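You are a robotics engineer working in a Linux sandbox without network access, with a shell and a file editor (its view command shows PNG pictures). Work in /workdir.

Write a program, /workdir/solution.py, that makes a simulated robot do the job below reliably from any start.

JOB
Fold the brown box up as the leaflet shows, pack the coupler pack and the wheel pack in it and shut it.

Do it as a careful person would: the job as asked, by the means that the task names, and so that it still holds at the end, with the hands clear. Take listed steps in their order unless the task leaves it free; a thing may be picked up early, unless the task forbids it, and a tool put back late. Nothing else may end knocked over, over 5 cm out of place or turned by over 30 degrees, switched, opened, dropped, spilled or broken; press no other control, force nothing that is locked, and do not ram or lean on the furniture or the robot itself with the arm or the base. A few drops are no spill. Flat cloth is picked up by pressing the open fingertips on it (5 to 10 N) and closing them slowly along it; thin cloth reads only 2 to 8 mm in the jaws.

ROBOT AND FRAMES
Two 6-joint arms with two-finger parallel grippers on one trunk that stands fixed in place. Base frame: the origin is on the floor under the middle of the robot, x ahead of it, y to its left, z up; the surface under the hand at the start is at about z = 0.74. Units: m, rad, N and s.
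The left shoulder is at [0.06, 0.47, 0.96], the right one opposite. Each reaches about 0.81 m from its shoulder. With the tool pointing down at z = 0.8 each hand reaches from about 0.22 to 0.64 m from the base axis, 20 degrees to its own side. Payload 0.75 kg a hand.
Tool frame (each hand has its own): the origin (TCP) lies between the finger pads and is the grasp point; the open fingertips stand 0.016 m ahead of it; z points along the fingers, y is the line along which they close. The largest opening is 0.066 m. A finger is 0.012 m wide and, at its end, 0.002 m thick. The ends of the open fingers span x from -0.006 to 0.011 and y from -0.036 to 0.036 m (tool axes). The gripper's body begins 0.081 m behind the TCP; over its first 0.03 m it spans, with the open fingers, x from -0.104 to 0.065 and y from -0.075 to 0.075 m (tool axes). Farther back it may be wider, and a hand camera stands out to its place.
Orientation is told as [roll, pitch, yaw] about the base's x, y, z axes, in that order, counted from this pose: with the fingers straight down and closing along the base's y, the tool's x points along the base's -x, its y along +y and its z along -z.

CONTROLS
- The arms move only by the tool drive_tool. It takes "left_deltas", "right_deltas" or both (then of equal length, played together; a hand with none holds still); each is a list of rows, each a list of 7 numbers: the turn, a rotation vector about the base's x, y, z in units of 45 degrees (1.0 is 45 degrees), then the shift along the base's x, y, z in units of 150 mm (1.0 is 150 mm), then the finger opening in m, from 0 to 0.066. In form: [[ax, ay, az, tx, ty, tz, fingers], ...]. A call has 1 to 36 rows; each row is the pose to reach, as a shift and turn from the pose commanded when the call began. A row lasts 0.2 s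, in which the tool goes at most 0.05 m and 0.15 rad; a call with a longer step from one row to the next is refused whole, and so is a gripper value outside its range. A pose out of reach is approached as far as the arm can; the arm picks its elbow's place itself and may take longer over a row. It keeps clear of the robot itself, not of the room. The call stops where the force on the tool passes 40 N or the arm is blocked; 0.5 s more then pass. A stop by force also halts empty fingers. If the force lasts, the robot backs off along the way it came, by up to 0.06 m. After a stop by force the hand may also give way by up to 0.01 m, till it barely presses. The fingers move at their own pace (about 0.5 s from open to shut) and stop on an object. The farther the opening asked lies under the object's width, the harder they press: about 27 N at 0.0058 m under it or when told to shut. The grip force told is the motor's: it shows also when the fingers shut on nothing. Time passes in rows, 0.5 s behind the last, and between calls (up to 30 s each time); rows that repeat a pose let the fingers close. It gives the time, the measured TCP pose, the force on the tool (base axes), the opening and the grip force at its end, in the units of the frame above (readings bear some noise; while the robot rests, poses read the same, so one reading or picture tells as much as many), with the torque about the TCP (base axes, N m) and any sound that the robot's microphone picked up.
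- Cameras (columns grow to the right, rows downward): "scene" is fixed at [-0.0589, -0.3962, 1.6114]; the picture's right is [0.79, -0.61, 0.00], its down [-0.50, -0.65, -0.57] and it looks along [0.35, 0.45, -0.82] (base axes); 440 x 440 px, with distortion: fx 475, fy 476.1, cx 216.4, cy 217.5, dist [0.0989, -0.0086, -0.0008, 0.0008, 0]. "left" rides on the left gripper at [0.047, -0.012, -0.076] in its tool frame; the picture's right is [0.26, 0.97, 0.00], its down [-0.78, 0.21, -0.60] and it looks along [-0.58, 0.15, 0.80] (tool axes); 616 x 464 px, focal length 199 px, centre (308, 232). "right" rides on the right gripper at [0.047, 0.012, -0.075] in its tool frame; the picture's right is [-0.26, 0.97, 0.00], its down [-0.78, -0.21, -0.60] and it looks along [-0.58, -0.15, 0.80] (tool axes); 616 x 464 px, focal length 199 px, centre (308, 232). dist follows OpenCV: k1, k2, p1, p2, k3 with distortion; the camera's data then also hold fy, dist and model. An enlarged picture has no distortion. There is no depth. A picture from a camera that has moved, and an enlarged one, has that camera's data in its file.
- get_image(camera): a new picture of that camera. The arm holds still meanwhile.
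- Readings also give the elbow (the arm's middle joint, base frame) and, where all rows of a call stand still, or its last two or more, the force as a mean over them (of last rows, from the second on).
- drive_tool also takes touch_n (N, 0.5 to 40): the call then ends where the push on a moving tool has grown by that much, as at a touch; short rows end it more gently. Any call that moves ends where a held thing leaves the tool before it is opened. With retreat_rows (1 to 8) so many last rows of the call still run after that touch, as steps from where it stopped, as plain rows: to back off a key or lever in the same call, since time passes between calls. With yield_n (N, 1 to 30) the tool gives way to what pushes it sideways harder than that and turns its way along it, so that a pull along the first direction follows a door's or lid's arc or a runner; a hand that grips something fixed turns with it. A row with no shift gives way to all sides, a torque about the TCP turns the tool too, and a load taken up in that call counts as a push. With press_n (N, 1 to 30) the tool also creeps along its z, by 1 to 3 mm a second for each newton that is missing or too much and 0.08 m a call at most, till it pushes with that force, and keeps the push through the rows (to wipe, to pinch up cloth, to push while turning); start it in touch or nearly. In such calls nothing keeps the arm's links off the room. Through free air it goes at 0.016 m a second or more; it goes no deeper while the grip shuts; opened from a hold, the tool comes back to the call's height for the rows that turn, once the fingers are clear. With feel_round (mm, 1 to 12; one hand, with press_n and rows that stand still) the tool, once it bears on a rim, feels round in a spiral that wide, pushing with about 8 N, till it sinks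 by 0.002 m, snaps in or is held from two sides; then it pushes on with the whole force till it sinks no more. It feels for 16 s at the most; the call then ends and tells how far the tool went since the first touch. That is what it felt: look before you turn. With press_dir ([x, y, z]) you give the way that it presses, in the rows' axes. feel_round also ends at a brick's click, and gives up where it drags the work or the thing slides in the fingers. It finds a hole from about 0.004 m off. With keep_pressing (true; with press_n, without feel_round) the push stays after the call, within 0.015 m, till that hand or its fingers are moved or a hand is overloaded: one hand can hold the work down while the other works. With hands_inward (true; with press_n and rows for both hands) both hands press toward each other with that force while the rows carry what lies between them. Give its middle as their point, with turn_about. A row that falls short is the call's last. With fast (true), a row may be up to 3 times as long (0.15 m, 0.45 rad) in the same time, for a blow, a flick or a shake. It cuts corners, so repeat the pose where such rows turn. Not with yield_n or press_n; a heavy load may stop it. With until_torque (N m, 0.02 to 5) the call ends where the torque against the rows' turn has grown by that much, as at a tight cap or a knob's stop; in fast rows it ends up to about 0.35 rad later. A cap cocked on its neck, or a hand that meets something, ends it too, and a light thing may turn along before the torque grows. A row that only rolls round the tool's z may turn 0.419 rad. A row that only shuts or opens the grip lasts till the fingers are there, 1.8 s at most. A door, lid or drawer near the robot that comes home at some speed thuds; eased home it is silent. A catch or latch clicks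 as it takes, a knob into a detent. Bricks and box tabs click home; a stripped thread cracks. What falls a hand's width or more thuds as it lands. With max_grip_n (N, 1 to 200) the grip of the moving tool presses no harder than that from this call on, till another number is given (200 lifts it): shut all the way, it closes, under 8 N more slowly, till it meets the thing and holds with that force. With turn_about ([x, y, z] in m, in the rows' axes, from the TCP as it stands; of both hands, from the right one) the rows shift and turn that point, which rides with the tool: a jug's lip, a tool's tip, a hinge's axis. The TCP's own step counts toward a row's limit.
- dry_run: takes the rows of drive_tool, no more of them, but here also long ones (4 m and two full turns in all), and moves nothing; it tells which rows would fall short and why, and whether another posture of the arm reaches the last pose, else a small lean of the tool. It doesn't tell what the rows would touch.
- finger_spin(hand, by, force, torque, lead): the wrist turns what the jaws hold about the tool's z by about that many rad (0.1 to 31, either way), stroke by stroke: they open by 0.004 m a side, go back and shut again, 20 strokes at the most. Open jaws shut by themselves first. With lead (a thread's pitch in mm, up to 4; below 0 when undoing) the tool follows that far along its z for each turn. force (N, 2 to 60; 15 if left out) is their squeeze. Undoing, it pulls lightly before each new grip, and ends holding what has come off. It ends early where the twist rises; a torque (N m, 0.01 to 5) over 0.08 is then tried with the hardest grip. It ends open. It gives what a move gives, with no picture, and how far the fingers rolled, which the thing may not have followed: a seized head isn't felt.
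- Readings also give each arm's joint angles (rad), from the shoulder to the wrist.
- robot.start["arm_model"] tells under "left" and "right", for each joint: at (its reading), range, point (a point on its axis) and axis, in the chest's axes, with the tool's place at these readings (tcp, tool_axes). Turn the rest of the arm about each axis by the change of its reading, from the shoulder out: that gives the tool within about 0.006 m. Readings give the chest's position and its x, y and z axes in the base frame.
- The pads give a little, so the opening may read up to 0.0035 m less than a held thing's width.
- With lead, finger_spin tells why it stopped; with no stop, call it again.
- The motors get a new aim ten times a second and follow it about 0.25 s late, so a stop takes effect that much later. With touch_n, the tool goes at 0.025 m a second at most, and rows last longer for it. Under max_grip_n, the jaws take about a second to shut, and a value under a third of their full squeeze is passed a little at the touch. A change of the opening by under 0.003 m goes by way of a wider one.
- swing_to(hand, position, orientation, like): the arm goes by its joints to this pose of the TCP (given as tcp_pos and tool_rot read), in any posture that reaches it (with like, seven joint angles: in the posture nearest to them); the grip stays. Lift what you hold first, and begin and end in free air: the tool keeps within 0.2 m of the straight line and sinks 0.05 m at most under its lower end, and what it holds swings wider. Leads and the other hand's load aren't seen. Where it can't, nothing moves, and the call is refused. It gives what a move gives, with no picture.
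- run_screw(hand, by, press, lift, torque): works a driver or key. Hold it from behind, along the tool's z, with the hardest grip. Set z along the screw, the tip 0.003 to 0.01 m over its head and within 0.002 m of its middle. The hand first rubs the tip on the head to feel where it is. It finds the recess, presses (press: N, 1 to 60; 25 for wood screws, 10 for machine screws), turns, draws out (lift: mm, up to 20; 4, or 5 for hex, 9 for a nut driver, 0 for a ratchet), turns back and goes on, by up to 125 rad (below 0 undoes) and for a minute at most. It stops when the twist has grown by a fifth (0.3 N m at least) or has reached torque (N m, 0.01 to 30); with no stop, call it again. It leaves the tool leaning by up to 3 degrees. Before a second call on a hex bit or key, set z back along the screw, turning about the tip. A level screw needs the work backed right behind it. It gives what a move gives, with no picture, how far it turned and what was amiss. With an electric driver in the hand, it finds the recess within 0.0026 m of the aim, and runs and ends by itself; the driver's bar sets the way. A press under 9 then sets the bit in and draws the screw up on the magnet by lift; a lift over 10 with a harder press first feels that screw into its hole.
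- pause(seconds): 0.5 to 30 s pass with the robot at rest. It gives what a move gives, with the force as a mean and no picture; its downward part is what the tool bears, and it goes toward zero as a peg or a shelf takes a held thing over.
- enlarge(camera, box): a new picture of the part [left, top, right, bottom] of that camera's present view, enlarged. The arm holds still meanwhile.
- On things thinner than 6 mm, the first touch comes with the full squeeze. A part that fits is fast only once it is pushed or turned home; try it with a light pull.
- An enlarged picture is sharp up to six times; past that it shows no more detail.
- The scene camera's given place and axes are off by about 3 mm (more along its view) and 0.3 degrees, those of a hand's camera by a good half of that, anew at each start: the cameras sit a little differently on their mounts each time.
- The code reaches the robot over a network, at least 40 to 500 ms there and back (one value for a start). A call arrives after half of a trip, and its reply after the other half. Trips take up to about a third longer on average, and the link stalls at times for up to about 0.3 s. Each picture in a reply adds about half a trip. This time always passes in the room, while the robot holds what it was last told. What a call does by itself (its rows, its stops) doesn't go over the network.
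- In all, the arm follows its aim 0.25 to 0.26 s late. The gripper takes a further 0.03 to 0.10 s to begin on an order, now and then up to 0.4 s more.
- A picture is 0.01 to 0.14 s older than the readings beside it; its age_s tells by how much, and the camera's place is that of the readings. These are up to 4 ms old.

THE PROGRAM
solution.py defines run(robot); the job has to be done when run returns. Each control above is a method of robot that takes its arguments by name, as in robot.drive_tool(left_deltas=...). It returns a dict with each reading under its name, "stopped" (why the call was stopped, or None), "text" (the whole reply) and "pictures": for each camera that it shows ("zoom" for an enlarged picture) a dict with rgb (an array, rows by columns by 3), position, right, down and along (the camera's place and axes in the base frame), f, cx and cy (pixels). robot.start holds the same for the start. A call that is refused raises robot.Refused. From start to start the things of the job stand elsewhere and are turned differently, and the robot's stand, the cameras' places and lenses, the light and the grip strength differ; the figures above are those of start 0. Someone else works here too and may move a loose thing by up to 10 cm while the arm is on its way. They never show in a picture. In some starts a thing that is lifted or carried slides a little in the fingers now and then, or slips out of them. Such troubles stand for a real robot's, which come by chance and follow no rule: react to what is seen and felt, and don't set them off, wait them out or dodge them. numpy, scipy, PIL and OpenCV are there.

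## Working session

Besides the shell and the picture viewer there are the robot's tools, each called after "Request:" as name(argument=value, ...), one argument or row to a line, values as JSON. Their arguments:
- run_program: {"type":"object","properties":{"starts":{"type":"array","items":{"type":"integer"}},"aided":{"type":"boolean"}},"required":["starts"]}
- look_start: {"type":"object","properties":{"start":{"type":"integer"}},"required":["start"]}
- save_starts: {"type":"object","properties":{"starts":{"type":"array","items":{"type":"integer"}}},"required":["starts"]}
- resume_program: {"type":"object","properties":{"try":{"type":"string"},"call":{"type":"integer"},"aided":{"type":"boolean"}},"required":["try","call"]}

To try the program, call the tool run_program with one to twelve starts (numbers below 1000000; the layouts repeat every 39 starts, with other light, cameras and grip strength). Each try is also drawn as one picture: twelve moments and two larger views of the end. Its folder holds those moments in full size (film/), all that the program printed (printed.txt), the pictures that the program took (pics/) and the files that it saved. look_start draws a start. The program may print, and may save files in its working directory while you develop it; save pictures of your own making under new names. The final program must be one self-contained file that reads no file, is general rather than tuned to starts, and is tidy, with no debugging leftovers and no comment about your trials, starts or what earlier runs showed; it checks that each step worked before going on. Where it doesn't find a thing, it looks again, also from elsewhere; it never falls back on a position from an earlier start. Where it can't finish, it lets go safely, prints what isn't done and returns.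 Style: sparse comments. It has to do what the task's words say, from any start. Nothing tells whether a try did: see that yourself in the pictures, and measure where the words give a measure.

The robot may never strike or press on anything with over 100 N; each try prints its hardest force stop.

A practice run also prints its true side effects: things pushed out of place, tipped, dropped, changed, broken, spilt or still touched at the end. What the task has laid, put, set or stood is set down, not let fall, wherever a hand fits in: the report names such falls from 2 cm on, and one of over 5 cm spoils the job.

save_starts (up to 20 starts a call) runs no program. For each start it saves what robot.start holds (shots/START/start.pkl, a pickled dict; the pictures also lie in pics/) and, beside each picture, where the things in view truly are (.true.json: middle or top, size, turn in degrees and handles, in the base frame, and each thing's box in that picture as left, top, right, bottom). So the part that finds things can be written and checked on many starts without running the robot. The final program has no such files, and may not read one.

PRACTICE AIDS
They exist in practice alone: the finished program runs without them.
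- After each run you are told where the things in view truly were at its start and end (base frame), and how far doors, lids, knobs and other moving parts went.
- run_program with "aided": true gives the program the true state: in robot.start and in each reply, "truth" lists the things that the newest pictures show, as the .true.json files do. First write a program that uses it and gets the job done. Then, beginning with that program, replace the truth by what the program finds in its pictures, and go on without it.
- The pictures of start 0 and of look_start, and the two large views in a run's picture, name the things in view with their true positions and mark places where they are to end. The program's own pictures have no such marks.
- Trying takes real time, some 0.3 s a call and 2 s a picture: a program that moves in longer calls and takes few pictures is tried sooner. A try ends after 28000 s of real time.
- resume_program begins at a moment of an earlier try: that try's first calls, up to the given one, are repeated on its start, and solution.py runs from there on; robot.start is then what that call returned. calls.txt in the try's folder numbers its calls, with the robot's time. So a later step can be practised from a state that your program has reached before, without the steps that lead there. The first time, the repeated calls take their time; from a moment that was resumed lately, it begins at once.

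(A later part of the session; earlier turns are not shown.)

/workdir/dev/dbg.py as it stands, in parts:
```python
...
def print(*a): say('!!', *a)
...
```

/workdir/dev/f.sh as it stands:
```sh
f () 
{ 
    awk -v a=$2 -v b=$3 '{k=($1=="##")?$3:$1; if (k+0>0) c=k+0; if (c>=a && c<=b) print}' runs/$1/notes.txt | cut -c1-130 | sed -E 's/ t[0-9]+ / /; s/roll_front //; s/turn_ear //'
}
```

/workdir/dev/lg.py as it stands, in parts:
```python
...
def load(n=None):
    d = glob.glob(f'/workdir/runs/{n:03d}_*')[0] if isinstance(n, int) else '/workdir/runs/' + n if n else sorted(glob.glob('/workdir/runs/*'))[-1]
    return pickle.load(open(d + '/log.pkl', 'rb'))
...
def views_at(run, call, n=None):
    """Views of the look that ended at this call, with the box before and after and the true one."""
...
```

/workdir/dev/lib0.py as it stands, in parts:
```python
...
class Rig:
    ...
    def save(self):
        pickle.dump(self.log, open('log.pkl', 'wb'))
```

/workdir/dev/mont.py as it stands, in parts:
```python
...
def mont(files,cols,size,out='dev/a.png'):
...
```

Request:
run_program(
  starts=[406,413,414,415,416,417,418,420],
  aided=true,
)

```text
start 406: the program ran to its end; ended at 663 s after 258 calls; force stops 0; side effects: none; picture: runs/058_start406/film.png
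truly, at the start (base frame, m): brown box middle [0.446, -0.029, 0.741], turned 1.0 degrees; coupler pack middle [0.525, 0.347, 0.748], turned 39.0 degrees; brown box inside top [0.446, -0.028, 0.743], turned 1.0 degrees; wheel pack middle [0.381, -0.305, 0.748], turned 77.0 degrees; brown box left lid wing middle [0.331, 0.156, 0.741], turned to 0.0 degrees (shut 90.0, open 0.0); brown box left back ear middle [0.322, 0.063, 0.741], turned to 0.0 degrees (shut 90.0, open 0.0); brown box lid middle [0.442, 0.155, 0.741], turned to -0.0 degrees (shut 90.0, open 0.0); brown box back wall middle [0.444, 0.065, 0.741], turned to -0.0 degrees (shut 90.0, open 0.0); brown box left side middle [0.323, -0.032, 0.741], turned to 0.0 degrees (shut 90.0, open 0.0); brown box lid flap middle [0.441, 0.24, 0.741], turned to 0.0 degrees (shut 90.0, open 0.0); brown box left front ear middle [0.325, -0.127, 0.741], turned to -0.0 degrees (shut 90.0, open 0.0); brown box right lid wing middle [0.553, 0.16, 0.741], turned to 0.0 degrees (shut 90.0, open 0.0); brown box right back ear middle [0.566, 0.067, 0.741], turned to 0.0 degrees (shut 90.0, open 0.0); brown box front wall middle [0.447, -0.124, 0.741], turned to -0.0 degrees (shut 90.0, open 0.0); brown box wall top middle [0.448, -0.153, 0.741], turned to -0.0 degrees (shut 90.0, open 0.0); brown box right side middle [0.568, -0.027, 0.741], turned to 0.0 degrees (shut 90.0, open 0.0)
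truly, at the end (base frame, m): brown box wall top middle [0.36, -0.086, 0.793], turned to 88.8 degrees (shut 90.0, open 0.0); brown box front wall middle [0.36, -0.09, 0.767], turned to 89.4 degrees (shut 90.0, open 0.0); brown box lid flap middle [0.36, -0.078, 0.77], turned to 86.6 degrees (shut 90.0, open 0.0); brown box inner wall middle [0.36, -0.083, 0.768], turned to 90.4 degrees (shut 90.0, open 0.0); brown box lid middle [0.359, -0.013, 0.792], turned to 93.1 degrees (shut 90.0, open 0.0); brown box left side middle [0.263, -0.021, 0.767], turned to 90.0 degrees (shut 90.0, open 0.0); brown box right side middle [0.456, -0.02, 0.767], turned to 90.0 degrees (shut 90.0, open 0.0); brown box back wall middle [0.359, 0.05, 0.767], turned to 87.5 degrees (shut 90.0, open 0.0)
truly, parts that move: brown box left lid wing turns from 90 (shut) to 0 (open) degrees: 0 at the start, 0 to 152.8 on the way, 89.8 at the end; brown box left back ear turns from 90 (shut) to 0 (open) degrees: 0 at the start, -56.1 to 150.3 on the way, 90 at the end; brown box lid turns from 90 (shut) to 0 (open) degrees: -0 at the start, -5 to 93.1 on the way, 93.1 at the end; brown box back wall turns from 90 (shut) to 0 (open) degrees: -0 at the start, -3.2 to 90.5 on the way, 87.5 at the end; brown box left side turns from 90 (shut) to 0 (open) degrees: 0 at the start, 0 to 154 on the way, 90 at the end; brown box lid flap turns from 90 (shut) to 0 (open) degrees: 0 at the start, -35.9 to 119.6 on the way, 86.6 at the end; brown box left front ear turns from 90 (shut) to 0 (open) degrees: -0 at the start, -56.2 to 142.8 on the way, 89.6 at the end; brown box right lid wing turns from 90 (shut) to 0 (open) degrees: 0 at the start, 0 to 152.2 on the way, 89.5 at the end

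start 413: the program ran to its end; ended at 708 s after 260 calls; force stops 1, the hardest at 44 N; side effects: none; picture: runs/058_start413/film.png
truly, at the start (base frame, m): brown box middle [0.391, -0.014, 0.741], turned 16.0 degrees; coupler pack middle [0.323, 0.37, 0.748], turned 142.0 degrees; brown box inside top [0.391, -0.012, 0.743], turned 16.0 degrees; wheel pack middle [0.391, -0.348, 0.748], turned 148.0 degrees; brown box left front ear middle [0.301, -0.139, 0.741], turned to -0.0 degrees (shut 90.0, open 0.0); brown box back wall middle [0.365, 0.077, 0.741], turned to -0.0 degrees (shut 90.0, open 0.0); brown box lid middle [0.339, 0.163, 0.741], turned to -0.0 degrees (shut 90.0, open 0.0); brown box front wall middle [0.418, -0.105, 0.741], turned to -0.0 degrees (shut 90.0, open 0.0); brown box left side middle [0.274, -0.048, 0.741], turned to 0.0 degrees (shut 90.0, open 0.0); brown box wall top middle [0.426, -0.132, 0.741], turned to -0.0 degrees (shut 90.0, open 0.0); brown box inner wall middle [0.434, -0.159, 0.741], turned to -0.0 degrees (shut 90.0, open 0.0); brown box left lid wing middle [0.232, 0.135, 0.741], turned to 0.0 degrees (shut 90.0, open 0.0); brown box left back ear middle [0.248, 0.043, 0.741], turned to 0.0 degrees (shut 90.0, open 0.0); brown box right lid wing middle [0.445, 0.197, 0.741], turned to 0.0 degrees (shut 90.0, open 0.0); brown box lid flap middle [0.315, 0.245, 0.741], turned to 0.0 degrees (shut 90.0, open 0.0); brown box right back ear middle [0.482, 0.111, 0.741], turned to 0.0 degrees (shut 90.0, open 0.0)
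truly, at the end (base frame, m): brown box middle [0.365, -0.013, 0.741], turned -2.0 degrees; brown box wall top middle [0.362, -0.079, 0.793], turned to 88.8 degrees (shut 90.0, open 0.0); brown box front wall middle [0.362, -0.082, 0.767], turned to 89.4 degrees (shut 90.0, open 0.0); brown box lid flap middle [0.363, -0.071, 0.769], turned to 86.4 degrees (shut 90.0, open 0.0); brown box inner wall middle [0.363, -0.075, 0.768], turned to 90.4 degrees (shut 90.0, open 0.0); brown box lid middle [0.365, -0.006, 0.791], turned to 93.3 degrees (shut 90.0, open 0.0); brown box left side middle [0.268, -0.01, 0.767], turned to 90.0 degrees (shut 90.0, open 0.0); brown box right side middle [0.461, -0.017, 0.767], turned to 89.8 degrees (shut 90.0, open 0.0); brown box back wall middle [0.367, 0.057, 0.767], turned to 87.6 degrees (shut 90.0, open 0.0); box leaflet middle [0.69, -0.029, 0.873], turned -85.0 degrees
truly, parts that move: brown box left front ear turns from 90 (shut) to 0 (open) degrees: -0 at the start, -61.2 to 143.2 on the way, 89.6 at the end; brown box back wall turns from 90 (shut) to 0 (open) degrees: -0 at the start, -1.9 to 90.5 on the way, 87.6 at the end; brown box lid turns from 90 (shut) to 0 (open) degrees: -0 at the start, -7 to 93.3 on the way, 93.3 at the end; brown box front wall turns from 90 (shut) to 0 (open) degrees: -0 at the start, -5.2 to 90.6 on the way, 89.4 at the end; brown box left side turns from 90 (shut) to 0 (open) degrees: 0 at the start, 0 to 155.5 on the way, 90 at the end; brown box wall top turns from 90 (shut) to 0 (open) degrees: -0 at the start, -0 to 97.5 on the way, 88.8 at the end; brown box inner wall turns from 90 (shut) to 0 (open) degrees: -0 at the start, -0 to 109.5 on the way, 90.4 at the end; brown box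 left lid wing turns from 90 (shut) to 0 (open) degrees: 0 at the start, 0 to 153 on the way, 89.9 at the end

start 414: the program ran to its end; ended at 790 s after 265 calls; force stops 0; side effects: none; picture: runs/058_start414/film.png
truly, at the start (base frame, m): brown box middle [0.36, -0.1, 0.741], turned 8.0 degrees; coupler pack middle [0.402, 0.307, 0.748], turned -130.0 degrees; brown box inside top [0.36, -0.098, 0.743], turned 8.0 degrees; wheel pack middle [0.426, -0.444, 0.748], turned -49.0 degrees; brown box lid middle [0.334, 0.083, 0.741], turned to -0.0 degrees (shut 90.0, open 0.0); brown box inner wall middle [0.381, -0.25, 0.741], turned to -0.0 degrees (shut 90.0, open 0.0); brown box wall top middle [0.377, -0.222, 0.741], turned to -0.0 degrees (shut 90.0, open 0.0); brown box lid flap middle [0.322, 0.167, 0.741], turned to 0.0 degrees (shut 90.0, open 0.0); brown box front wall middle [0.373, -0.194, 0.741], turned to -0.0 degrees (shut 90.0, open 0.0); brown box right lid wing middle [0.443, 0.101, 0.741], turned to 0.0 degrees (shut 90.0, open 0.0); brown box back wall middle [0.347, -0.006, 0.741], turned to -0.0 degrees (shut 90.0, open 0.0); brown box left lid wing middle [0.223, 0.07, 0.741], turned to 0.0 degrees (shut 90.0, open 0.0); brown box left front ear middle [0.253, -0.211, 0.741], turned to -0.0 degrees (shut 90.0, open 0.0); brown box right back ear middle [0.467, 0.011, 0.741], turned to 0.0 degrees (shut 90.0, open 0.0); brown box left back ear middle [0.226, -0.024, 0.741], turned to 0.0 degrees (shut 90.0, open 0.0); brown box right front ear middle [0.494, -0.177, 0.741], turned to -0.0 degrees (shut 90.0, open 0.0)
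truly, at the end (base frame, m): brown box wall top middle [0.36, -0.084, 0.792], turned to 92.1 degrees (shut 90.0, open 0.0); brown box lid flap middle [0.36, -0.076, 0.77], turned to 86.8 degrees (shut 90.0, open 0.0); brown box front wall middle [0.36, -0.088, 0.767], turned to 89.4 degrees (shut 90.0, open 0.0); brown box inner wall middle [0.36, -0.081, 0.767], turned to 87.1 degrees (shut 90.0, open 0.0); brown box lid middle [0.36, -0.011, 0.792], turned to 92.9 degrees (shut 90.0, open 0.0); brown box left lid wing middle [0.268, -0.015, 0.773], turned to 90.1 degrees (shut 90.0, open 0.0); brown box left side middle [0.263, -0.019, 0.767], turned to 90.0 degrees (shut 90.0, open 0.0); brown box right side middle [0.456, -0.017, 0.767], turned to 90.0 degrees (shut 90.0, open 0.0); brown box back wall middle [0.359, 0.052, 0.767], turned to 87.5 degrees (shut 90.0, open 0.0); box leaflet middle [0.664, -0.097, 0.873], turned -86.0 degrees
truly, parts that move: brown box lid turns from 90 (shut) to 0 (open) degrees: -0 at the start, -5.7 to 93.5 on the way, 92.9 at the end; brown box inner wall turns from 90 (shut) to 0 (open) degrees: -0 at the start, -0.1 to 110.2 on the way, 87.1 at the end; brown box wall top turns from 90 (shut) to 0 (open) degrees: -0 at the start, -0.3 to 97.5 on the way, 92.1 at the end; brown box lid flap turns from 90 (shut) to 0 (open) degrees: 0 at the start, -28.1 to 124.5 on the way, 86.8 at the end; brown box front wall turns from 90 (shut) to 0 (open) degrees: -0 at the start, -5.3 to 90.5 on the way, 89.4 at the end; brown box right lid wing turns from 90 (shut) to 0 (open) degrees: 0 at the start, 0 to 151.9 on the way, 89.6 at the end; brown box back wall turns from 90 (shut) to 0 (open) degrees: -0 at the start, -3.2 to 90.5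 on the way, 87.5 at the end; brown box left lid wing turns from 90 (shut) to 0 (open) degrees: 0 at the start, 0 to 152.9 on the way, 90.1 at the end

start 415: the program ran to its end; ended at 734 s after 301 calls; force stops 1, the hardest at 40 N; side effects: none; picture: runs/058_start415/film.png
truly, at the start (base frame, m): brown box middle [0.342, -0.017, 0.741], turned -11.0 degrees; coupler pack middle [0.325, 0.496, 0.748], turned 76.0 degrees; brown box inside top [0.343, -0.015, 0.743], turned -11.0 degrees; wheel pack middle [0.455, -0.334, 0.748], turned 162.0 degrees; brown box front wall middle [0.323, -0.11, 0.741], turned to -0.0 degrees (shut 90.0, open 0.0); brown box wall top middle [0.318, -0.138, 0.741], turned to -0.0 degrees (shut 90.0, open 0.0); brown box inner wall middle [0.312, -0.166, 0.741], turned to -0.0 degrees (shut 90.0, open 0.0); brown box right front ear middle [0.443, -0.134, 0.741], turned to -0.0 degrees (shut 90.0, open 0.0); brown box left front ear middle [0.204, -0.086, 0.741], turned to -0.0 degrees (shut 90.0, open 0.0); brown box left lid wing middle [0.27, 0.189, 0.741], turned to 0.0 degrees (shut 90.0, open 0.0); brown box lid middle [0.379, 0.164, 0.741], turned to -0.0 degrees (shut 90.0, open 0.0); brown box right side middle [0.462, -0.041, 0.741], turned to 0.0 degrees (shut 90.0, open 0.0); brown box left back ear middle [0.241, 0.099, 0.741], turned to 0.0 degrees (shut 90.0, open 0.0); brown box back wall middle [0.361, 0.076, 0.741], turned to -0.0 degrees (shut 90.0, open 0.0); brown box left side middle [0.222, 0.007, 0.741], turned to 0.0 degrees (shut 90.0, open 0.0); brown box lid flap middle [0.395, 0.247, 0.741], turned to 0.0 degrees (shut 90.0, open 0.0)
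truly, at the end (base frame, m): brown box middle [0.365, -0.009, 0.741], turned -3.0 degrees; coupler pack middle [0.325, 0.496, 0.748], turned 76.0 degrees; brown box inside top [0.365, -0.008, 0.743], turned -3.0 degrees; wheel pack middle [0.424, -0.116, 0.777], turned -99.0 degrees; brown box lid flap middle [0.375, 0.214, 0.849], turned to 66.8 degrees (shut 90.0, open 0.0); brown box left lid wing middle [0.281, 0.158, 0.816], turned to 91.2 degrees (shut 90.0, open 0.0); brown box lid middle [0.373, 0.16, 0.797], turned to -0.0 degrees (shut 90.0, open 0.0); brown box wall top middle [0.362, -0.075, 0.793], turned to 87.1 degrees (shut 90.0, open 0.0); brown box right lid wing middle [0.465, 0.15, 0.816], turned to 88.4 degrees (shut 90.0, open 0.0); brown box front wall middle [0.362, -0.078, 0.767], turned to 89.4 degrees (shut 90.0, open 0.0); brown box inner wall middle [0.362, -0.071, 0.768], turned to 92.1 degrees (shut 90.0, open 0.0); brown box left side middle [0.269, -0.005, 0.767], turned to 90.0 degrees (shut 90.0, open 0.0); brown box right side middle [0.461, -0.014, 0.767], turned to 90.0 degrees (shut 90.0, open 0.0); brown box back wall middle [0.369, 0.082, 0.754], turned to 29.1 degrees (shut 90.0, open 0.0); brown box left back ear middle [0.3, 0.061, 0.767], turned to 87.4 degrees (shut 90.0, open 0.0); brown box right back ear middle [0.436, 0.055, 0.767], turned to 86.8 degrees (shut 90.0, open 0.0)
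truly, parts that move: brown box front wall turns from 90 (shut) to 0 (open) degrees: -0 at the start, -2.5 to 90.6 on the way, 89.4 at the end; brown box wall top turns from 90 (shut) to 0 (open) degrees: -0 at the start, -0.3 to 97.4 on the way, 87.1 at the end; brown box inner wall turns from 90 (shut) to 0 (open) degrees: -0 at the start, -0 to 109.4 on the way, 92.1 at the end; brown box right front ear turns from 90 (shut) to 0 (open) degrees: -0 at the start, -69.2 to 142.2 on the way, 89.6 at the end; brown box left front ear turns from 90 (shut) to 0 (open) degrees: -0 at the start, -59.9 to 142.5 on the way, 89.6 at the end; brown box left lid wing turns from 90 (shut) to 0 (open) degrees: 0 at the start, 0 to 153.8 on the way, 91.2 at the end; brown box lid turns from 90 (shut) to 0 (open) degrees: -0 at the start, -9 to 7.7 on the way, -0 at the end; brown box right side turns from 90 (shut) to 0 (open) degrees: 0 at the start, 0 to 158.2 on the way, 90 at the end

start 416: the program ran to its end; ended at 954 s after 331 calls; force stops 0; side effects: none; picture: runs/058_start416/film.png
truly, at the start (base frame, m): brown box middle [0.319, -0.12, 0.741], turned -24.0 degrees; coupler pack middle [0.394, 0.269, 0.748], turned 142.0 degrees; brown box inside top [0.32, -0.118, 0.743], turned -24.0 degrees; wheel pack middle [0.344, -0.409, 0.748], turned -171.0 degrees; brown box right front ear middle [0.391, -0.257, 0.741], turned to -0.0 degrees (shut 90.0, open 0.0); brown box left back ear middle [0.247, 0.016, 0.741], turned to 0.0 degrees (shut 90.0, open 0.0); brown box left lid wing middle [0.295, 0.097, 0.741], turned to 0.0 degrees (shut 90.0, open 0.0); brown box back wall middle [0.358, -0.034, 0.741], turned to -0.0 degrees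 (shut 90.0, open 0.0); brown box lid middle [0.395, 0.048, 0.741], turned to -0.0 degrees (shut 90.0, open 0.0); brown box left side middle [0.208, -0.07, 0.741], turned to 0.0 degrees (shut 90.0, open 0.0); brown box right side middle [0.431, -0.17, 0.741], turned to 0.0 degrees (shut 90.0, open 0.0); brown box inner wall middle [0.257, -0.258, 0.741], turned to -0.0 degrees (shut 90.0, open 0.0); brown box wall top middle [0.268, -0.233, 0.741], turned to -0.0 degrees (shut 90.0, open 0.0); brown box lid flap middle [0.43, 0.125, 0.741], turned to 0.0 degrees (shut 90.0, open 0.0); brown box front wall middle [0.28, -0.206, 0.741], turned to -0.0 degrees (shut 90.0, open 0.0); blue lead middle [0.501, -0.582, 0.743]
truly, at the end (base frame, m): brown box wall top middle [0.363, -0.093, 0.793], turned to 89.3 degrees (shut 90.0, open 0.0); brown box lid flap middle [0.364, -0.084, 0.77], turned to 86.7 degrees (shut 90.0, open 0.0); brown box front wall middle [0.363, -0.096, 0.767], turned to 89.4 degrees (shut 90.0, open 0.0); brown box inner wall middle [0.363, -0.089, 0.768], turned to 89.9 degrees (shut 90.0, open 0.0); brown box lid middle [0.366, -0.02, 0.792], turned to 93.0 degrees (shut 90.0, open 0.0); brown box left lid wing middle [0.274, -0.019, 0.773], turned to 90.3 degrees (shut 90.0, open 0.0); brown box left side middle [0.27, -0.023, 0.767], turned to 89.9 degrees (shut 90.0, open 0.0); brown box right side middle [0.462, -0.031, 0.767], turned to 90.0 degrees (shut 90.0, open 0.0); brown box back wall middle [0.369, 0.043, 0.767], turned to 87.5 degrees (shut 90.0, open 0.0); box leaflet middle [0.661, -0.066, 0.873], turned -92.0 degrees
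truly, parts that move: brown box right front ear turns from 90 (shut) to 0 (open) degrees: -0 at the start, -69.2 to 141.3 on the way, 89.6 at the end; brown box left back ear turns from 90 (shut) to 0 (open) degrees: 0 at the start, -54.9 to 150 on the way, 89.8 at the end; brown box left lid wing turns from 90 (shut) to 0 (open) degrees: 0 at the start, 0 to 153.3 on the way, 90.3 at the end; brown box back wall turns from 90 (shut) to 0 (open) degrees: -0 at the start, -2.7 to 90.5 on the way, 87.5 at the end; brown box lid turns from 90 (shut) to 0 (open) degrees: -0 at the start, -4.6 to 93.6 on the way, 93 at the end; brown box left side turns from 90 (shut) to 0 (open) degrees: 0 at the start, 0 to 153.7 on the way, 89.9 at the end; brown box right side turns from 90 (shut) to 0 (open) degrees: 0 at the start, 0 to 158.2 on the way, 90 at the end; brown box inner wall turns from 90 (shut) to 0 (open) degrees: -0 at the start, -0.1 to 109.2 on the way, 89.9 at the end

start 417: the program ran to its end; ended at 637 s after 248 calls; force stops 0; side effects: none; picture: runs/058_start417/film.png
truly, at the start (base frame, m): brown box middle [0.342, -0.014, 0.741], turned -13.0 degrees; coupler pack middle [0.588, 0.349, 0.748], turned -150.0 degrees; brown box inside top [0.342, -0.012, 0.743], turned -13.0 degrees; wheel pack middle [0.475, -0.424, 0.748], turned -88.0 degrees; brown box back wall middle [0.363, 0.079, 0.741], turned to -0.0 degrees (shut 90.0, open 0.0); brown box lid middle [0.383, 0.166, 0.741], turned to -0.0 degrees (shut 90.0, open 0.0); brown box left back ear middle [0.244, 0.105, 0.741], turned to 0.0 degrees (shut 90.0, open 0.0); brown box left lid wing middle [0.275, 0.194, 0.741], turned to 0.0 degrees (shut 90.0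, open 0.0); brown box lid flap middle [0.401, 0.249, 0.741], turned to 0.0 degrees (shut 90.0, open 0.0); brown box left side middle [0.222, 0.014, 0.741], turned to 0.0 degrees (shut 90.0, open 0.0); brown box right lid wing middle [0.492, 0.144, 0.741], turned to 0.0 degrees (shut 90.0, open 0.0); brown box right back ear middle [0.481, 0.051, 0.741], turned to 0.0 degrees (shut 90.0, open 0.0); brown box inner wall middle [0.308, -0.162, 0.741], turned to -0.0 degrees (shut 90.0, open 0.0); brown box wall top middle [0.314, -0.134, 0.741], turned to -0.0 degrees (shut 90.0, open 0.0); brown box right front ear middle [0.439, -0.133, 0.741], turned to -0.0 degrees (shut 90.0, open 0.0); brown box front wall middle [0.32, -0.106, 0.741], turned to -0.0 degrees (shut 90.0, open 0.0)
truly, at the end (base frame, m): brown box middle [0.363, -0.018, 0.741], turned 1.0 degrees; brown box wall top middle [0.364, -0.084, 0.793], turned to 89.2 degrees (shut 90.0, open 0.0); brown box lid flap middle [0.364, -0.076, 0.77], turned to 86.7 degrees (shut 90.0, open 0.0); brown box front wall middle [0.364, -0.088, 0.767], turned to 89.4 degrees (shut 90.0, open 0.0); brown box inner wall middle [0.364, -0.081, 0.768], turned to 90.0 degrees (shut 90.0, open 0.0); brown box lid middle [0.363, -0.011, 0.792], turned to 93.1 degrees (shut 90.0, open 0.0); brown box left lid wing middle [0.271, -0.016, 0.773], turned to 90.3 degrees (shut 90.0, open 0.0); brown box left side middle [0.266, -0.02, 0.767], turned to 90.0 degrees (shut 90.0, open 0.0); brown box right side middle [0.459, -0.017, 0.767], turned to 90.0 degrees (shut 90.0, open 0.0); brown box back wall middle [0.361, 0.052, 0.767], turned to 87.5 degrees (shut 90.0, open 0.0); box leaflet middle [0.705, 0.01, 0.873],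 turned -80.0 degrees
truly, parts that move: brown box back wall turns from 90 (shut) to 0 (open) degrees: -0 at the start, -2.8 to 90.5 on the way, 87.5 at the end; brown box lid turns from 90 (shut) to 0 (open) degrees: -0 at the start, -4.8 to 93.7 on the way, 93.1 at the end; brown box left back ear turns from 90 (shut) to 0 (open) degrees: 0 at the start, -63.8 to 149.7 on the way, 90 at the end; brown box left lid wing turns from 90 (shut) to 0 (open) degrees: 0 at the start, 0 to 153.8 on the way, 90.3 at the end; brown box lid flap turns from 90 (shut) to 0 (open) degrees: 0 at the start, -33.1 to 125.6 on the way, 86.7 at the end; brown box left side turns from 90 (shut) to 0 (open) degrees: 0 at the start, 0 to 156.4 on the way, 90 at the end; brown box right lid wing turns from 90 (shut) to 0 (open) degrees: 0 at the start, 0 to 152.3 on the way, 89.5 at the end; brown box right back ear turns from 90 (shut) to 0 (open) degrees: 0 at the start, -72 to 149 on the way, 90 at the end

start 418: the program ran to its end; ended at 880 s after 322 calls; force stops 1, the hardest at 40 N; side effects: none; picture: runs/058_start418/film.png
truly, at the start (base frame, m): brown box middle [0.363, -0.066, 0.741], turned -36.0 degrees; coupler pack middle [0.566, 0.314, 0.748], turned -140.0 degrees; brown box inside top [0.364, -0.065, 0.743], turned -36.0 degrees; wheel pack middle [0.304, -0.354, 0.748], turned 49.0 degrees; brown box wall top middle [0.291, -0.166, 0.741], turned to -0.0 degrees (shut 90.0, open 0.0); brown box front wall middle [0.308, -0.143, 0.741], turned to -0.0 degrees (shut 90.0, open 0.0); brown box inner wall middle [0.274, -0.189, 0.741], turned to -0.0 degrees (shut 90.0, open 0.0); brown box left back ear middle [0.32, 0.082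, 0.741], turned to 0.0 degrees (shut 90.0, open 0.0); brown box left side middle [0.264, 0.006, 0.741], turned to 0.0 degrees (shut 90.0, open 0.0); brown box right front ear middle [0.407, -0.215, 0.741], turned to -0.0 degrees (shut 90.0, open 0.0); brown box left front ear middle [0.209, -0.071, 0.741], turned to -0.0 degrees (shut 90.0, open 0.0); brown box left lid wing middle [0.383, 0.151, 0.741], turned to 0.0 degrees (shut 90.0, open 0.0); brown box right side middle [0.462, -0.138, 0.741], turned to 0.0 degrees (shut 90.0, open 0.0); brown box back wall middle [0.419, 0.011, 0.741], turned to -0.0 degrees (shut 90.0, open 0.0); brown box lid middle [0.471, 0.083, 0.741], turned to -0.0 degrees (shut 90.0, open 0.0); brown box right back ear middle [0.518, -0.061, 0.741], turned to 0.0 degrees (shut 90.0, open 0.0)
truly, at the end (base frame, m): brown box wall top middle [0.366, -0.081, 0.792], turned to 90.9 degrees (shut 90.0, open 0.0); brown box lid flap middle [0.366, -0.073, 0.771], turned to 86.9 degrees (shut 90.0, open 0.0); brown box front wall middle [0.366, -0.085, 0.767], turned to 89.4 degrees (shut 90.0, open 0.0); brown box inner wall middle [0.366, -0.077, 0.767], turned to 88.3 degrees (shut 90.0, open 0.0); brown box lid middle [0.365, -0.008, 0.792], turned to 92.7 degrees (shut 90.0, open 0.0); brown box left lid wing middle [0.273, -0.013, 0.773], turned to 90.3 degrees (shut 90.0, open 0.0); brown box left side middle [0.269, -0.017, 0.767], turned to 89.9 degrees (shut 90.0, open 0.0); brown box right side middle [0.462, -0.013, 0.767], turned to 89.9 degrees (shut 90.0, open 0.0); brown box back wall middle [0.364, 0.055, 0.767], turned to 87.5 degrees (shut 90.0, open 0.0); box leaflet middle [0.714, 0.01, 0.873], turned -82.0 degrees
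truly, parts that move: brown box wall top turns from 90 (shut) to 0 (open) degrees: -0 at the start, -0.1 to 97.1 on the way, 90.9 at the end; brown box front wall turns from 90 (shut) to 0 (open) degrees: -0 at the start, -4.5 to 90.5 on the way, 89.4 at the end; brown box inner wall turns from 90 (shut) to 0 (open) degrees: -0 at the start, -0.1 to 109.1 on the way, 88.3 at the end; brown box left back ear turns from 90 (shut) to 0 (open) degrees: 0 at the start, -58.3 to 150.8 on the way, 90 at the end; brown box left side turns from 90 (shut) to 0 (open) degrees: 0 at the start, 0 to 154.7 on the way, 89.9 at the end; brown box right front ear turns from 90 (shut) to 0 (open) degrees: -0 at the start, -70.1 to 142.5 on the way, 89.6 at the end; brown box left front ear turns from 90 (shut) to 0 (open) degrees: -0 at the start, -58.4 to 143.2 on the way, 89.6 at the end; brown box left lid wing turns from 90 (shut) to 0 (open) degrees: 0 at the start, 0 to 153.3 on the way, 90.3 at the end

start 420: the program ran to its end; ended at 684 s after 272 calls; force stops 1, the hardest at 40 N; side effects: none; picture: runs/058_start420/film.png
truly, at the start (base frame, m): brown box middle [0.43, -0.125, 0.741], turned 27.0 degrees; coupler pack middle [0.485, 0.33, 0.748], turned 110.0 degrees; brown box inside top [0.43, -0.123, 0.743], turned 27.0 degrees; wheel pack middle [0.436, -0.415, 0.748], turned -152.0 degrees; brown box left front ear middle [0.364, -0.264, 0.741], turned to -0.0 degrees (shut 90.0, open 0.0); brown box left side middle [0.321, -0.179, 0.741], turned to 0.0 degrees (shut 90.0, open 0.0); brown box lid middle [0.348, 0.04, 0.741], turned to -0.0 degrees (shut 90.0, open 0.0); brown box front wall middle [0.473, -0.21, 0.741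], turned to -0.0 degrees (shut 90.0, open 0.0); brown box lid flap middle [0.31, 0.116, 0.741], turned to 0.0 degrees (shut 90.0, open 0.0); brown box wall top middle [0.486, -0.235, 0.741], turned to -0.0 degrees (shut 90.0, open 0.0); brown box inner wall middle [0.498, -0.261, 0.741], turned to -0.0 degrees (shut 90.0, open 0.0); brown box right lid wing middle [0.446, 0.092, 0.741], turned to 0.0 degrees (shut 90.0, open 0.0); brown box back wall middle [0.388, -0.04, 0.741], turned to -0.0 degrees (shut 90.0, open 0.0); brown box left lid wing middle [0.247, -0.007, 0.741], turned to 0.0 degrees (shut 90.0, open 0.0); brown box left back ear middle [0.279, -0.095, 0.741], turned to 0.0 degrees (shut 90.0, open 0.0); brown box right back ear middle [0.498, 0.014, 0.741], turned to 0.0 degrees (shut 90.0, open 0.0)
truly, at the end (base frame, m): brown box wall top middle [0.359, -0.088, 0.793], turned to 89.0 degrees (shut 90.0, open 0.0); brown box lid flap middle [0.359, -0.08, 0.77], turned to 86.6 degrees (shut 90.0, open 0.0); brown box front wall middle [0.359, -0.092, 0.767], turned to 89.4 degrees (shut 90.0, open 0.0); brown box inner wall middle [0.359, -0.085, 0.768], turned to 90.2 degrees (shut 90.0, open 0.0); brown box lid middle [0.359, -0.015, 0.792], turned to 93.1 degrees (shut 90.0, open 0.0); brown box left side middle [0.262, -0.023, 0.767], turned to 89.7 degrees (shut 90.0, open 0.0); brown box right side middle [0.455, -0.022, 0.767], turned to 89.7 degrees (shut 90.0, open 0.0); brown box back wall middle [0.358, 0.048, 0.767], turned to 87.5 degrees (shut 90.0, open 0.0)
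truly, parts that move: brown box left front ear turns from 90 (shut) to 0 (open) degrees: -0 at the start, -62.8 to 142.9 on the way, 89.6 at the end; brown box left side turns from 90 (shut) to 0 (open) degrees: 0 at the start, 0 to 156.1 on the way, 89.7 at the end; brown box lid turns from 90 (shut) to 0 (open) degrees: -0 at the start, -7.6 to 93.3 on the way, 93.1 at the end; brown box front wall turns from 90 (shut) to 0 (open) degrees: -0 at the start, -3.8 to 90.6 on the way, 89.4 at the end; brown box lid flap turns from 90 (shut) to 0 (open) degrees: 0 at the start, -33.7 to 124.9 on the way, 86.6 at the end; brown box wall top turns from 90 (shut) to 0 (open) degrees: -0 at the start, -0 to 97.4 on the way, 89 at the end; brown box inner wall turns from 90 (shut) to 0 (open) degrees: -0 at the start, -0 to 109.8 on the way, 90.2 at the end; brown box right lid wing turns from 90 (shut) to 0 (open) degrees: 0 at the start, 0 to 149.7 on the way, 88.2 at the end
```

```bash
cd /workdir && python3 dev/s.py 58 | grep -v 'left the tool' | cut -c1-230; . dev/f.sh; f 058_start415 200 301 | grep -v pic | head -30 | cut -c1-130
```

```text
058_start406 DONE qmin 0.87 survey@18 slidex2@28 sidex2@50 slide@55 sidex2@75 ear@85 centre@92 ear@102 centre@109 earx2@129 rock@138 front@165 tabs@172 back@183 wingx2@206 flap@217 carryx2@242 lid@258
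058_start413 DONE qmin 0.8 survey@18 slidex2@28 sidex2@50 slide@55 sidex2@77 earx2@97 centre@104 earx2@124 rock@133 front@159 tabs@166 back@177 wingx2@200 flap@211 carryx3@244 lid@260
     214 stopped in row 13 (right hand): the force on the tool passed its limit at 44 N (the readings are from after the stop); the command
      While trying to pack the wheel pack: a hand was stopped on its way.
058_start414 DONE qmin 0.88 survey@18 carry@30 slide@35 sidex2@57 slide@62 sidex2@84 earx2@104 centre@111 earx2@131 rock@140 front@172 tabs@179 back@190 wingx2@213 flap@224 carryx2@249 lid@265
058_start415 FAILED qmin 0.8 survey@18 slide@23 sidex2@43 slide@48 sidex2@68 earx2@88 centre@95 earx2@115 rock@124 front@156 tabs@163 back@174 wingx2@197 flap@208 carryx2@229 locatex3@301
     151 stopped in row 2 (right hand): the force on the tool passed its limit at 40 N (the readings are from after the stop); the commande
      While trying to lock the front wall: a hand was stopped on its way.
      While trying to pack the wheel pack: the wheel pack has moved.
      While trying to pack the wheel pack: the wheel pack is not between the fingers.
      While trying to pack the wheel pack: the wheel pack was not found.
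      While trying to pack the wheel pack: the wheel pack was not found.
      While trying to pack the wheel pack: the wheel pack was not found.
058_start416 DONE qmin 0.75 survey@18 carryx2@39 slide@44 side@52 slide@57 side@69 slide@74 sidex5@114 slide@119 sidex4@155 earx2@175 centre@182 earx2@202 rock@211 front@238 tabs@245 back@256 wingx2@279 flap@290 carryx2@315 lid@33
      While trying to move the coupler pack aside: the coupler pack has moved.
058_start417 DONE qmin 0.83 survey@18 slide@23 sidex2@43 slide@48 sidex2@70 earx2@90 centre@97 earx2@117 rock@126 front@153 tabs@160 back@171 wingx2@194 flap@205 carryx2@232 lid@248
058_start418 DONE qmin 0.83 survey@18 carry@30 slidex3@45 sidex2@61 slide@66 side@74 slide@79 side@91 slide@96 sidex4@128 slide@133 side@145 earx2@165 centre@172 earx2@192 rock@201 front@229 tabs@236 back@247 wingx2@270 flap@281 c
     224 stopped in row 2 (right hand): the force on the tool passed its limit at 40 N (the readings are from after the stop); the commande
      While trying to lock the front wall: a hand was stopped on its way.
058_start420 DONE qmin 0.74 survey@38 carry@50 slidex2@60 side@72 slide@77 sidex2@97 earx2@117 centre@124 earx2@144 rock@153 front@180 tabs@187 back@198 wingx2@221 flap@232 carryx2@256 lid@272
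     175 stopped in row 2 (right hand): the force on the tool passed its limit at 40 N (the readings are from after the stop); the commande
      While trying to lock the front wall: a hand was stopped on its way.
200 fold_flap l: e -1,-0,0 F -8,2,3 w50.1/0 r: e 0,-3,-1 F -3,-3,11 w8.5/27
201 fold_flap l: e -2,-4,1 F -6,6,2 w2.1/26
204 let_go_front l: e -1,-0,2 F -0,-0,-5 w39.9/0 r: e -0,1,0 F -4,-6,3 w8.5/27
205 achieve r: e 0,0,2 F -0,-0,-5 w26.4/0
## look 208 at 368 -15 -2.6 err 3.1 -5.5 0.1 q0.81/2 back=28 flap=65
209 locate l: e -0,-1,-2 F 8,-2,2 w65.9/0 r: e 2,-0,0 F 0,-0,4 w66.0/0
211 carry r: e 0,-1,0 F 2,0,3 w66.0/0
!! While trying to pack the wheel pack: the wheel pack has moved.
213 let_go l: e 2,1,-2 F -4,2,-5 w65.9/0 r: e -0,-1,-1 F 1,1,3 w66.0/0
214 let_go l: e 1,1,-0 F -4,1,-5 w65.9/0 r: e 1,-1,0 F -1,-0,-5 w66.0/0
## look 217 at 368 -14 -2.5 err 3.0 -5.2 0.0 q0.86/2
218 locate l: e -2,2,-1 F 7,-2,0 w65.9/0 r: e 1,-1,-2 F 2,1,3 w66.0/0
220 carry r: e -0,-1,-0 F 1,0,3 w66.0/0
222 carry r: e 0,-0,-0 F -1,0,6 w49.0/27
223 carry r: e 4,-16,44 F 11,14,-3 w0.0/21 !! stopped in row 27 (right hand): the held thing left the tool; the commanded pos
224 carry l: e -3,3,-2 F 2,0,-2 w65.9/0 r: e 2,-0,14 F 1,0,3 w0.0/21
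!! While trying to pack the wheel pack: the wheel pack is not between the fingers.
225 let_go l: e -0,1,0 F -5,2,-5 w65.9/0 r: e -2,-2,-5 F 8,11,-2 w0.0/21
226 let_go l: e -0,0,3 F -4,3,-5 w65.9/0 r: e 4,2,17 F 1,-1,-6 w17.9/0
## look 229 at 368 -14 -2.5 err 2.9 -4.5 0.1 q0.83/2
230 locate l: e -3,1,-0 F 7,-3,2 w65.9/0 r: e 0,-2,3 F -9,-1,1 w65.7/0
241 overview l: e -1,2,1 F 7,-2,2 w65.9/0 r: e -1,-1,-2 F 7,3,1 w65.7/0
243 locate r: e 0,1,-1 F -8,-6,-1 w65.7/0
245 locate r: e 2,-1,1 F -9,-8,-2 w65.7/0
247 locate r: e -0,-1,0 F -11,-9,-2 w65.7/0
249 locate r: e 1,1,1 F 10,11,-0 w65.7/0
251 locate r: e 0,-1,-0 F 12,9,1 w65.7/0
253 locate r: e -2,-1,-2 F 4,4,-2 w65.7/0
!! While trying to pack the wheel pack: the wheel pack was not found.
255 let_go l: e 0,3,-2 F -2,1,-6 w65.9/0 r: e -1,-1,0 F 6,5,-1 w65.7/0
```

```bash
cd /workdir/dev && cat mont.py; PYTHONPATH=. python3 - <<'P'
from lg import *
from PIL import Image
L=load('058_start415')
for k in (221,222,223):
    e=L[k]; print(k+1,e[0],e[2]['clock'],e[2]['right_tcp_pos'],e[2]['right_tool_rot'],[l for l in e[2]['text'].split('\n') if not l.startswith(('left_','right_','chest','clock'))])
d=np.array(L[222][1]['right_deltas']); print(len(d)); print(np.c_[d[:,:3]*45,d[:,3:6]*150][[3,8,12,16,20,22,24,25,26,27,28,-1]])
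v=views_at('058_start415',221,1)+views_at('058_start415',229,2)[0]+views_at('058_start415',231,1)
im=np.vstack([np.hstack([x.rgb for x in v[:2]]),np.hstack([x.rgb for x in v[2:]])]); Image.fromarray(im).save('a.png')
P
```

```text
import sys,glob
from PIL import Image,ImageDraw
def mont(files,cols,size,out='dev/a.png'):
    ims=[Image.open(f).convert('RGB') if isinstance(f,str) else Image.fromarray(f) for f in files]
    ims=[m.resize((int(m.width*size/m.height),size),Image.LANCZOS) for m in ims]
    w=max(m.width for m in ims); rows=-(-len(ims)//cols)
    W=Image.new('RGB',(w*cols,size*rows))
    for i,m in enumerate(ims):
        if isinstance(files[i],str): ImageDraw.Draw(m).text((3,3),files[i].split('/')[-1][:-4],fill=(255,0,255),font_size=16)
        W.paste(m,(w*(i%cols),size*(i//cols)))
    W.save(out)
if __name__=='__main__':
    pat,cols,size=sys.argv[1],int(sys.argv[2]),int(sys.argv[3])
    d=sorted(glob.glob('runs/*'))[-1]
    fs=sorted(sum([glob.glob(p if p.startswith('runs') else d+'/'+p) for p in pat.split(',')],[]))
    if len(sys.argv)>4: fs=eval('fs['+sys.argv[4]+']') if ':' in sys.argv[4] else [fs[int(i)] for i in sys.argv[4].split(',')]
    print(len(fs)); mont(fs,cols,size)Traceback (most recent call last):
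  File "<stdin>", line 1, in <module>
  File "/workdir/dev/lg.py", line 2, in <module>
    exec(''.join(open(f'/workdir/dev/{n}.py').read() for n in ('arm', 'box', 'eye', 'job', 'dbg') if os.path.exists(f'/workdir/dev/{n}.py')))
    ~~~~^^^^^^^^^^^^^^^^^^^^^^^^^^^^^^^^^^^^^^^^^^^^^^^^^^^^^^^^^^^^^^^^^^^^^^^^^^^^^^^^^^^^^^^^^^^^^^^^^^^^^^^^^^^^^^^^^^^^^^^^^^^^^^^^^^^^^
  File "<string>", line 5, in <module>
ModuleNotFoundError: No module named 'cv2'
```

View /workdir/dev/a.png

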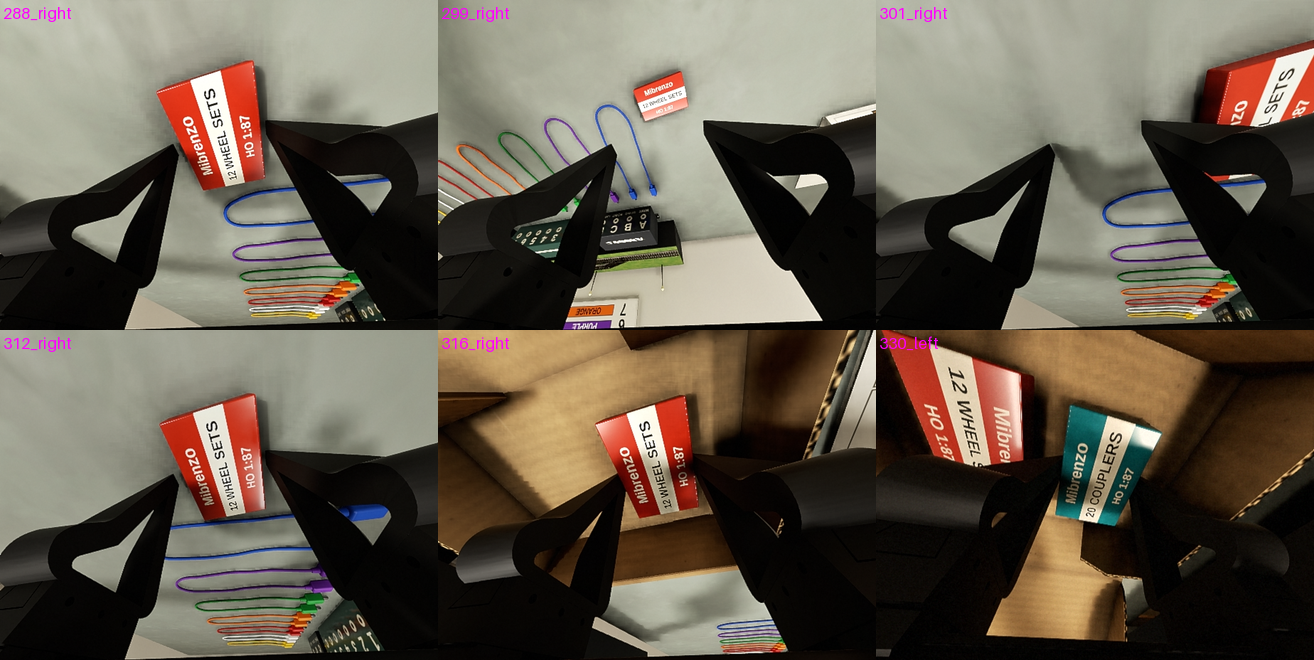

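```bash
cd /workdir/dev && PYTHONPATH=.:$PYTHONPATH python3 - <<'P'
from lg import *
from PIL import Image
L=load('058_start415')
for k in (221,222,223):
    e=L[k]; print(k+1,e[0],e[2]['clock'],e[2]['right_tcp_pos'],e[2]['right_tool_rot'],[l for l in e[2]['text'].split('\n') if not l.startswith(('left_','right_','chest','clock'))])
d=np.array(L[222][1]['right_deltas']); print(len(d)); print(np.c_[d[:,:3]*45,d[:,3:6]*150][[3,8,16,20,22,24,25,26,27,-1]])
v=views_at('058_start415',221,1)+views_at('058_start415',229,2)[0]+views_at('058_start415',231,1)
mont([x.rgb for x in v],2,380,'a.png')
P
```

```text
222 drive_tool 612.2 [0.533, -0.3957, 0.7597] [-0.002, 0.016, -0.32] ["left joints allow a turn about the tool's z of: [1.92, -4.014]", "right joints allow a turn about the tool's z of: [2.443, -3.491]", 'stops so far: 1, the hardest at 40 N']
223 drive_tool 618.3 [0.4042, -0.0313, 0.8236] [-0.019, -0.017, -1.579] ["left joints allow a turn about the tool's z of: [1.92, -4.014]", "right joints allow a turn about the tool's z of: [0.524, -5.411]", 'stops so far: 1, the hardest at 40 N', 'stopped in row 27 (right hand): the held thing left the tool; the commanded pose is now the measured one']
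224 drive_tool 619.8 [0.4015, -0.016, 0.7937] [0.006, 0.012, -1.58] ["left joints allow a turn about the tool's z of: [1.92, -4.014]", "right joints allow a turn about the tool's z of: [0.524, -5.411]", 'stops so far: 1, the hardest at 40 N']
29
[[   0.5   -3.     0.     8.3    1.3   97.8]
 [   1.2   -2.   -19.7  -28.3   93.6   92.5]
 [   0.5   -0.1  -51.8  -80.6  237.9   79.5]
 [   0.7    0.   -67.9 -107.   310.3   81.3]
 [   0.7    0.1  -71.9 -118.6  342.7   82.3]
 [   0.8    0.1  -71.9 -128.7  371.4   83.3]
 [   0.8    0.1  -71.9 -133.7  385.6   83.8]
 [   0.2    0.1  -71.9 -135.3  383.5   59.2]
 [   0.2    0.1  -71.9 -135.2  383.7   40.2]
 [   0.2    0.1  -71.9 -135.   383.9   21.1]]
```

View /workdir/dev/a.png

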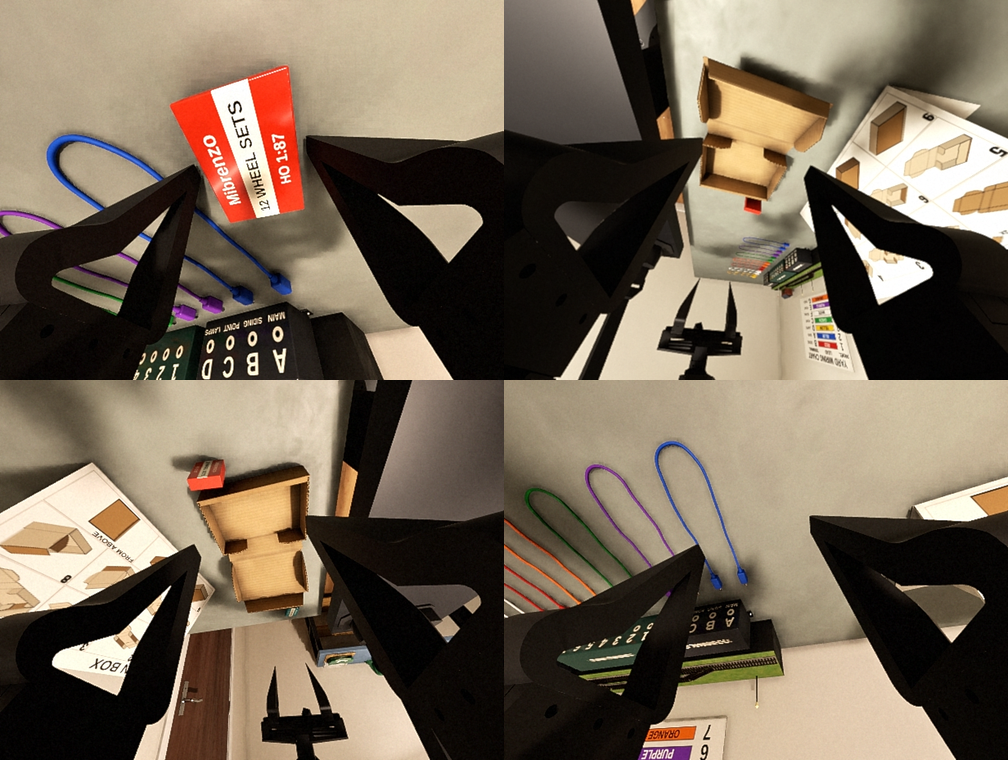

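```bash
cd /workdir && for d in runs/057_start40[1379] runs/058_*; do echo $d $(awk '/squeeze_front|seat_tabs/{on=1; s=$0; sub(/.*r: e /,"",s); sub(/!! stopped.*/,"STOP",s); sub(/\*\* heard.*/,"CLICK",s); split(s,a," "); split(a[1],e,","); split(a[3],F,","); printf "| z%s F%s %s %s", e[3], F[3], a[4], a[5]; next} on&&/pic/{for(i=1;i<=NF;i++) if($i~/^top/) printf " %s ", $i; next} {on=0}' $d/notes.txt | cut -d'|' -f4-); done | cut -c10-200
```

```text
start401 z6 F-2 w24.4/19 top=93 | z6 F-4 w24.4/6 top=91 | z6 F-2 w25.8/2 | z7 F-1 w12.3/20 top=70 | z6 F2 w23.8/0 | z6 F2 w23.8/0 | z5 F-2 w8.5/20 | z2 F11 w9.1/8 top=80 | z3 F-5 w26.3/0 | z-
start403 z5 F-2 w8.6/19 top=70 | z3 F16 w8.6/19 | z6 F-6 w25.5/0 top=77 | z-6 F18 w39.6/0 CLICK top=90 | z-5 F21 w39.6/0
start407 z1 F-3 w8.4/27 top=71 | z-0 F12 w9.2/10 CLICK top=81 | z4 F-4 w25.5/0 | z-6 F20 w39.5/0 top=90 | z-6 F22 w39.5/0
start409 z2 F-2 w8.4/31 top=71 | z2 F15 w9.1/11 CLICK top=81 | z2 F-5 w26.2/0 | z-5 F21 w40.1/0 top=90 | z-6 F22 w40.1/0
start406 z1 F-6 w8.1/32 top=70 | z3 F13 w9.0/10 CLICK top=80 | z5 F-5 w25.8/0 | z-5 F18 w39.9/0 top=89 | z-5 F22 w39.9/0 top=90
start413 z1 F-4 w8.3/24 top=71 | z2 F13 w9.3/6 CLICK top=81 | z4 F-4 w25.9/0 | z-6 F23 w40.0/0 top=90 | z-5 F22 w40.0/0
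start414 z3 F-4 w16.6/22 top=74 | z3 F-4 w23.9/0 top=71 | z3 F-4 w23.9/0 | z3 F-0 w8.4/30 top=70 | z3 F16 w9.0/8 top=79 | z4 F-4 w26.4/0 | z-4 F19 w40.0/0 CLICK top=87 | z-4 F19 w40.0/0 top=9
start415 z1 F-3 w12.9/24 top=70 | z1 F0 w24.4/0 | z1 F0 w24.4/0 | z0 F-0 w8.5/27 top=71 | z1 F16 w9.4/7 top=79 | z-69 F1 w15.7/0 STOP| z-6 F25 w39.4/0 CLICK top=90 | z-5 F25 w39.5/0
start416 z-0 F-1 w8.3/33 top=71 | z3 F19 w8.8/10 top=73 | z2 F-4 w26.0/0 top=78 | z-5 F17 w39.8/0 CLICK top=90 | z-5 F24 w39.8/0
start417 z1 F-6 w8.4/29 top=71 | z0 F11 w9.2/8 CLICK top=80 | z2 F-6 w26.4/0 | z-5 F20 w39.6/0 top=91 | z-6 F22 w39.6/0
start418 z-1 F-1 w8.4/28 top=71 | z2 F15 w9.1/6 top=77 | z-69 F6 w15.6/0 STOP| z-6 F18 w39.1/0 CLICK top=89 | z-6 F21 w39.6/0 top=91
start420 z3 F0 w8.3/33 top=70 | z2 F14 w8.9/9 top=73 | z-68 F-0 w16.3/1 STOP| z-5 F24 w39.8/0 CLICK top=91 | z-6 F24 w40.0/0
```

```bash
cd /workdir && grep -h 'left the tool' runs/05[4-8]*/notes.txt | awk '{print $3}' | sort | uniq -c; python3 - <<'P'
import json,glob
for k in (1,5):
    for t in json.load(open(glob.glob(f'/workdir/shots/{k}/pics/*scene.true.json')[0]))['things']:
        if 'pack' in t['name']: print(t)
P
```

```text
      2 carry
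     36 roll_front
{'name': 'coupler pack', 'centre': [0.313, 0.369, 0.748], 'size': [0.075, 0.05, 0.017], 'yaw': 94.0, 'tilt': 0, 'foot_top_z': [0.74, 0.757], 'box': [35, 327, 87, 372]}
{'name': 'wheel pack', 'centre': [0.481, -0.398, 0.748], 'size': [0.075, 0.05, 0.017], 'yaw': 45.0, 'tilt': 0, 'foot_top_z': [0.74, 0.757], 'box': [272, 159, 298, 175]}
{'name': 'coupler pack', 'centre': [0.477, 0.218, 0.748], 'size': [0.075, 0.05, 0.017], 'yaw': 138.0, 'tilt': 0, 'foot_top_z': [0.74, 0.757], 'box': [122, 325, 169, 375]}
{'name': 'wheel pack', 'centre': [0.537, -0.302, 0.748], 'size': [0.075, 0.05, 0.017], 'yaw': 141.0, 'tilt': 0, 'foot_top_z': [0.74, 0.757], 'box': [162, 160, 194, 185]}
```

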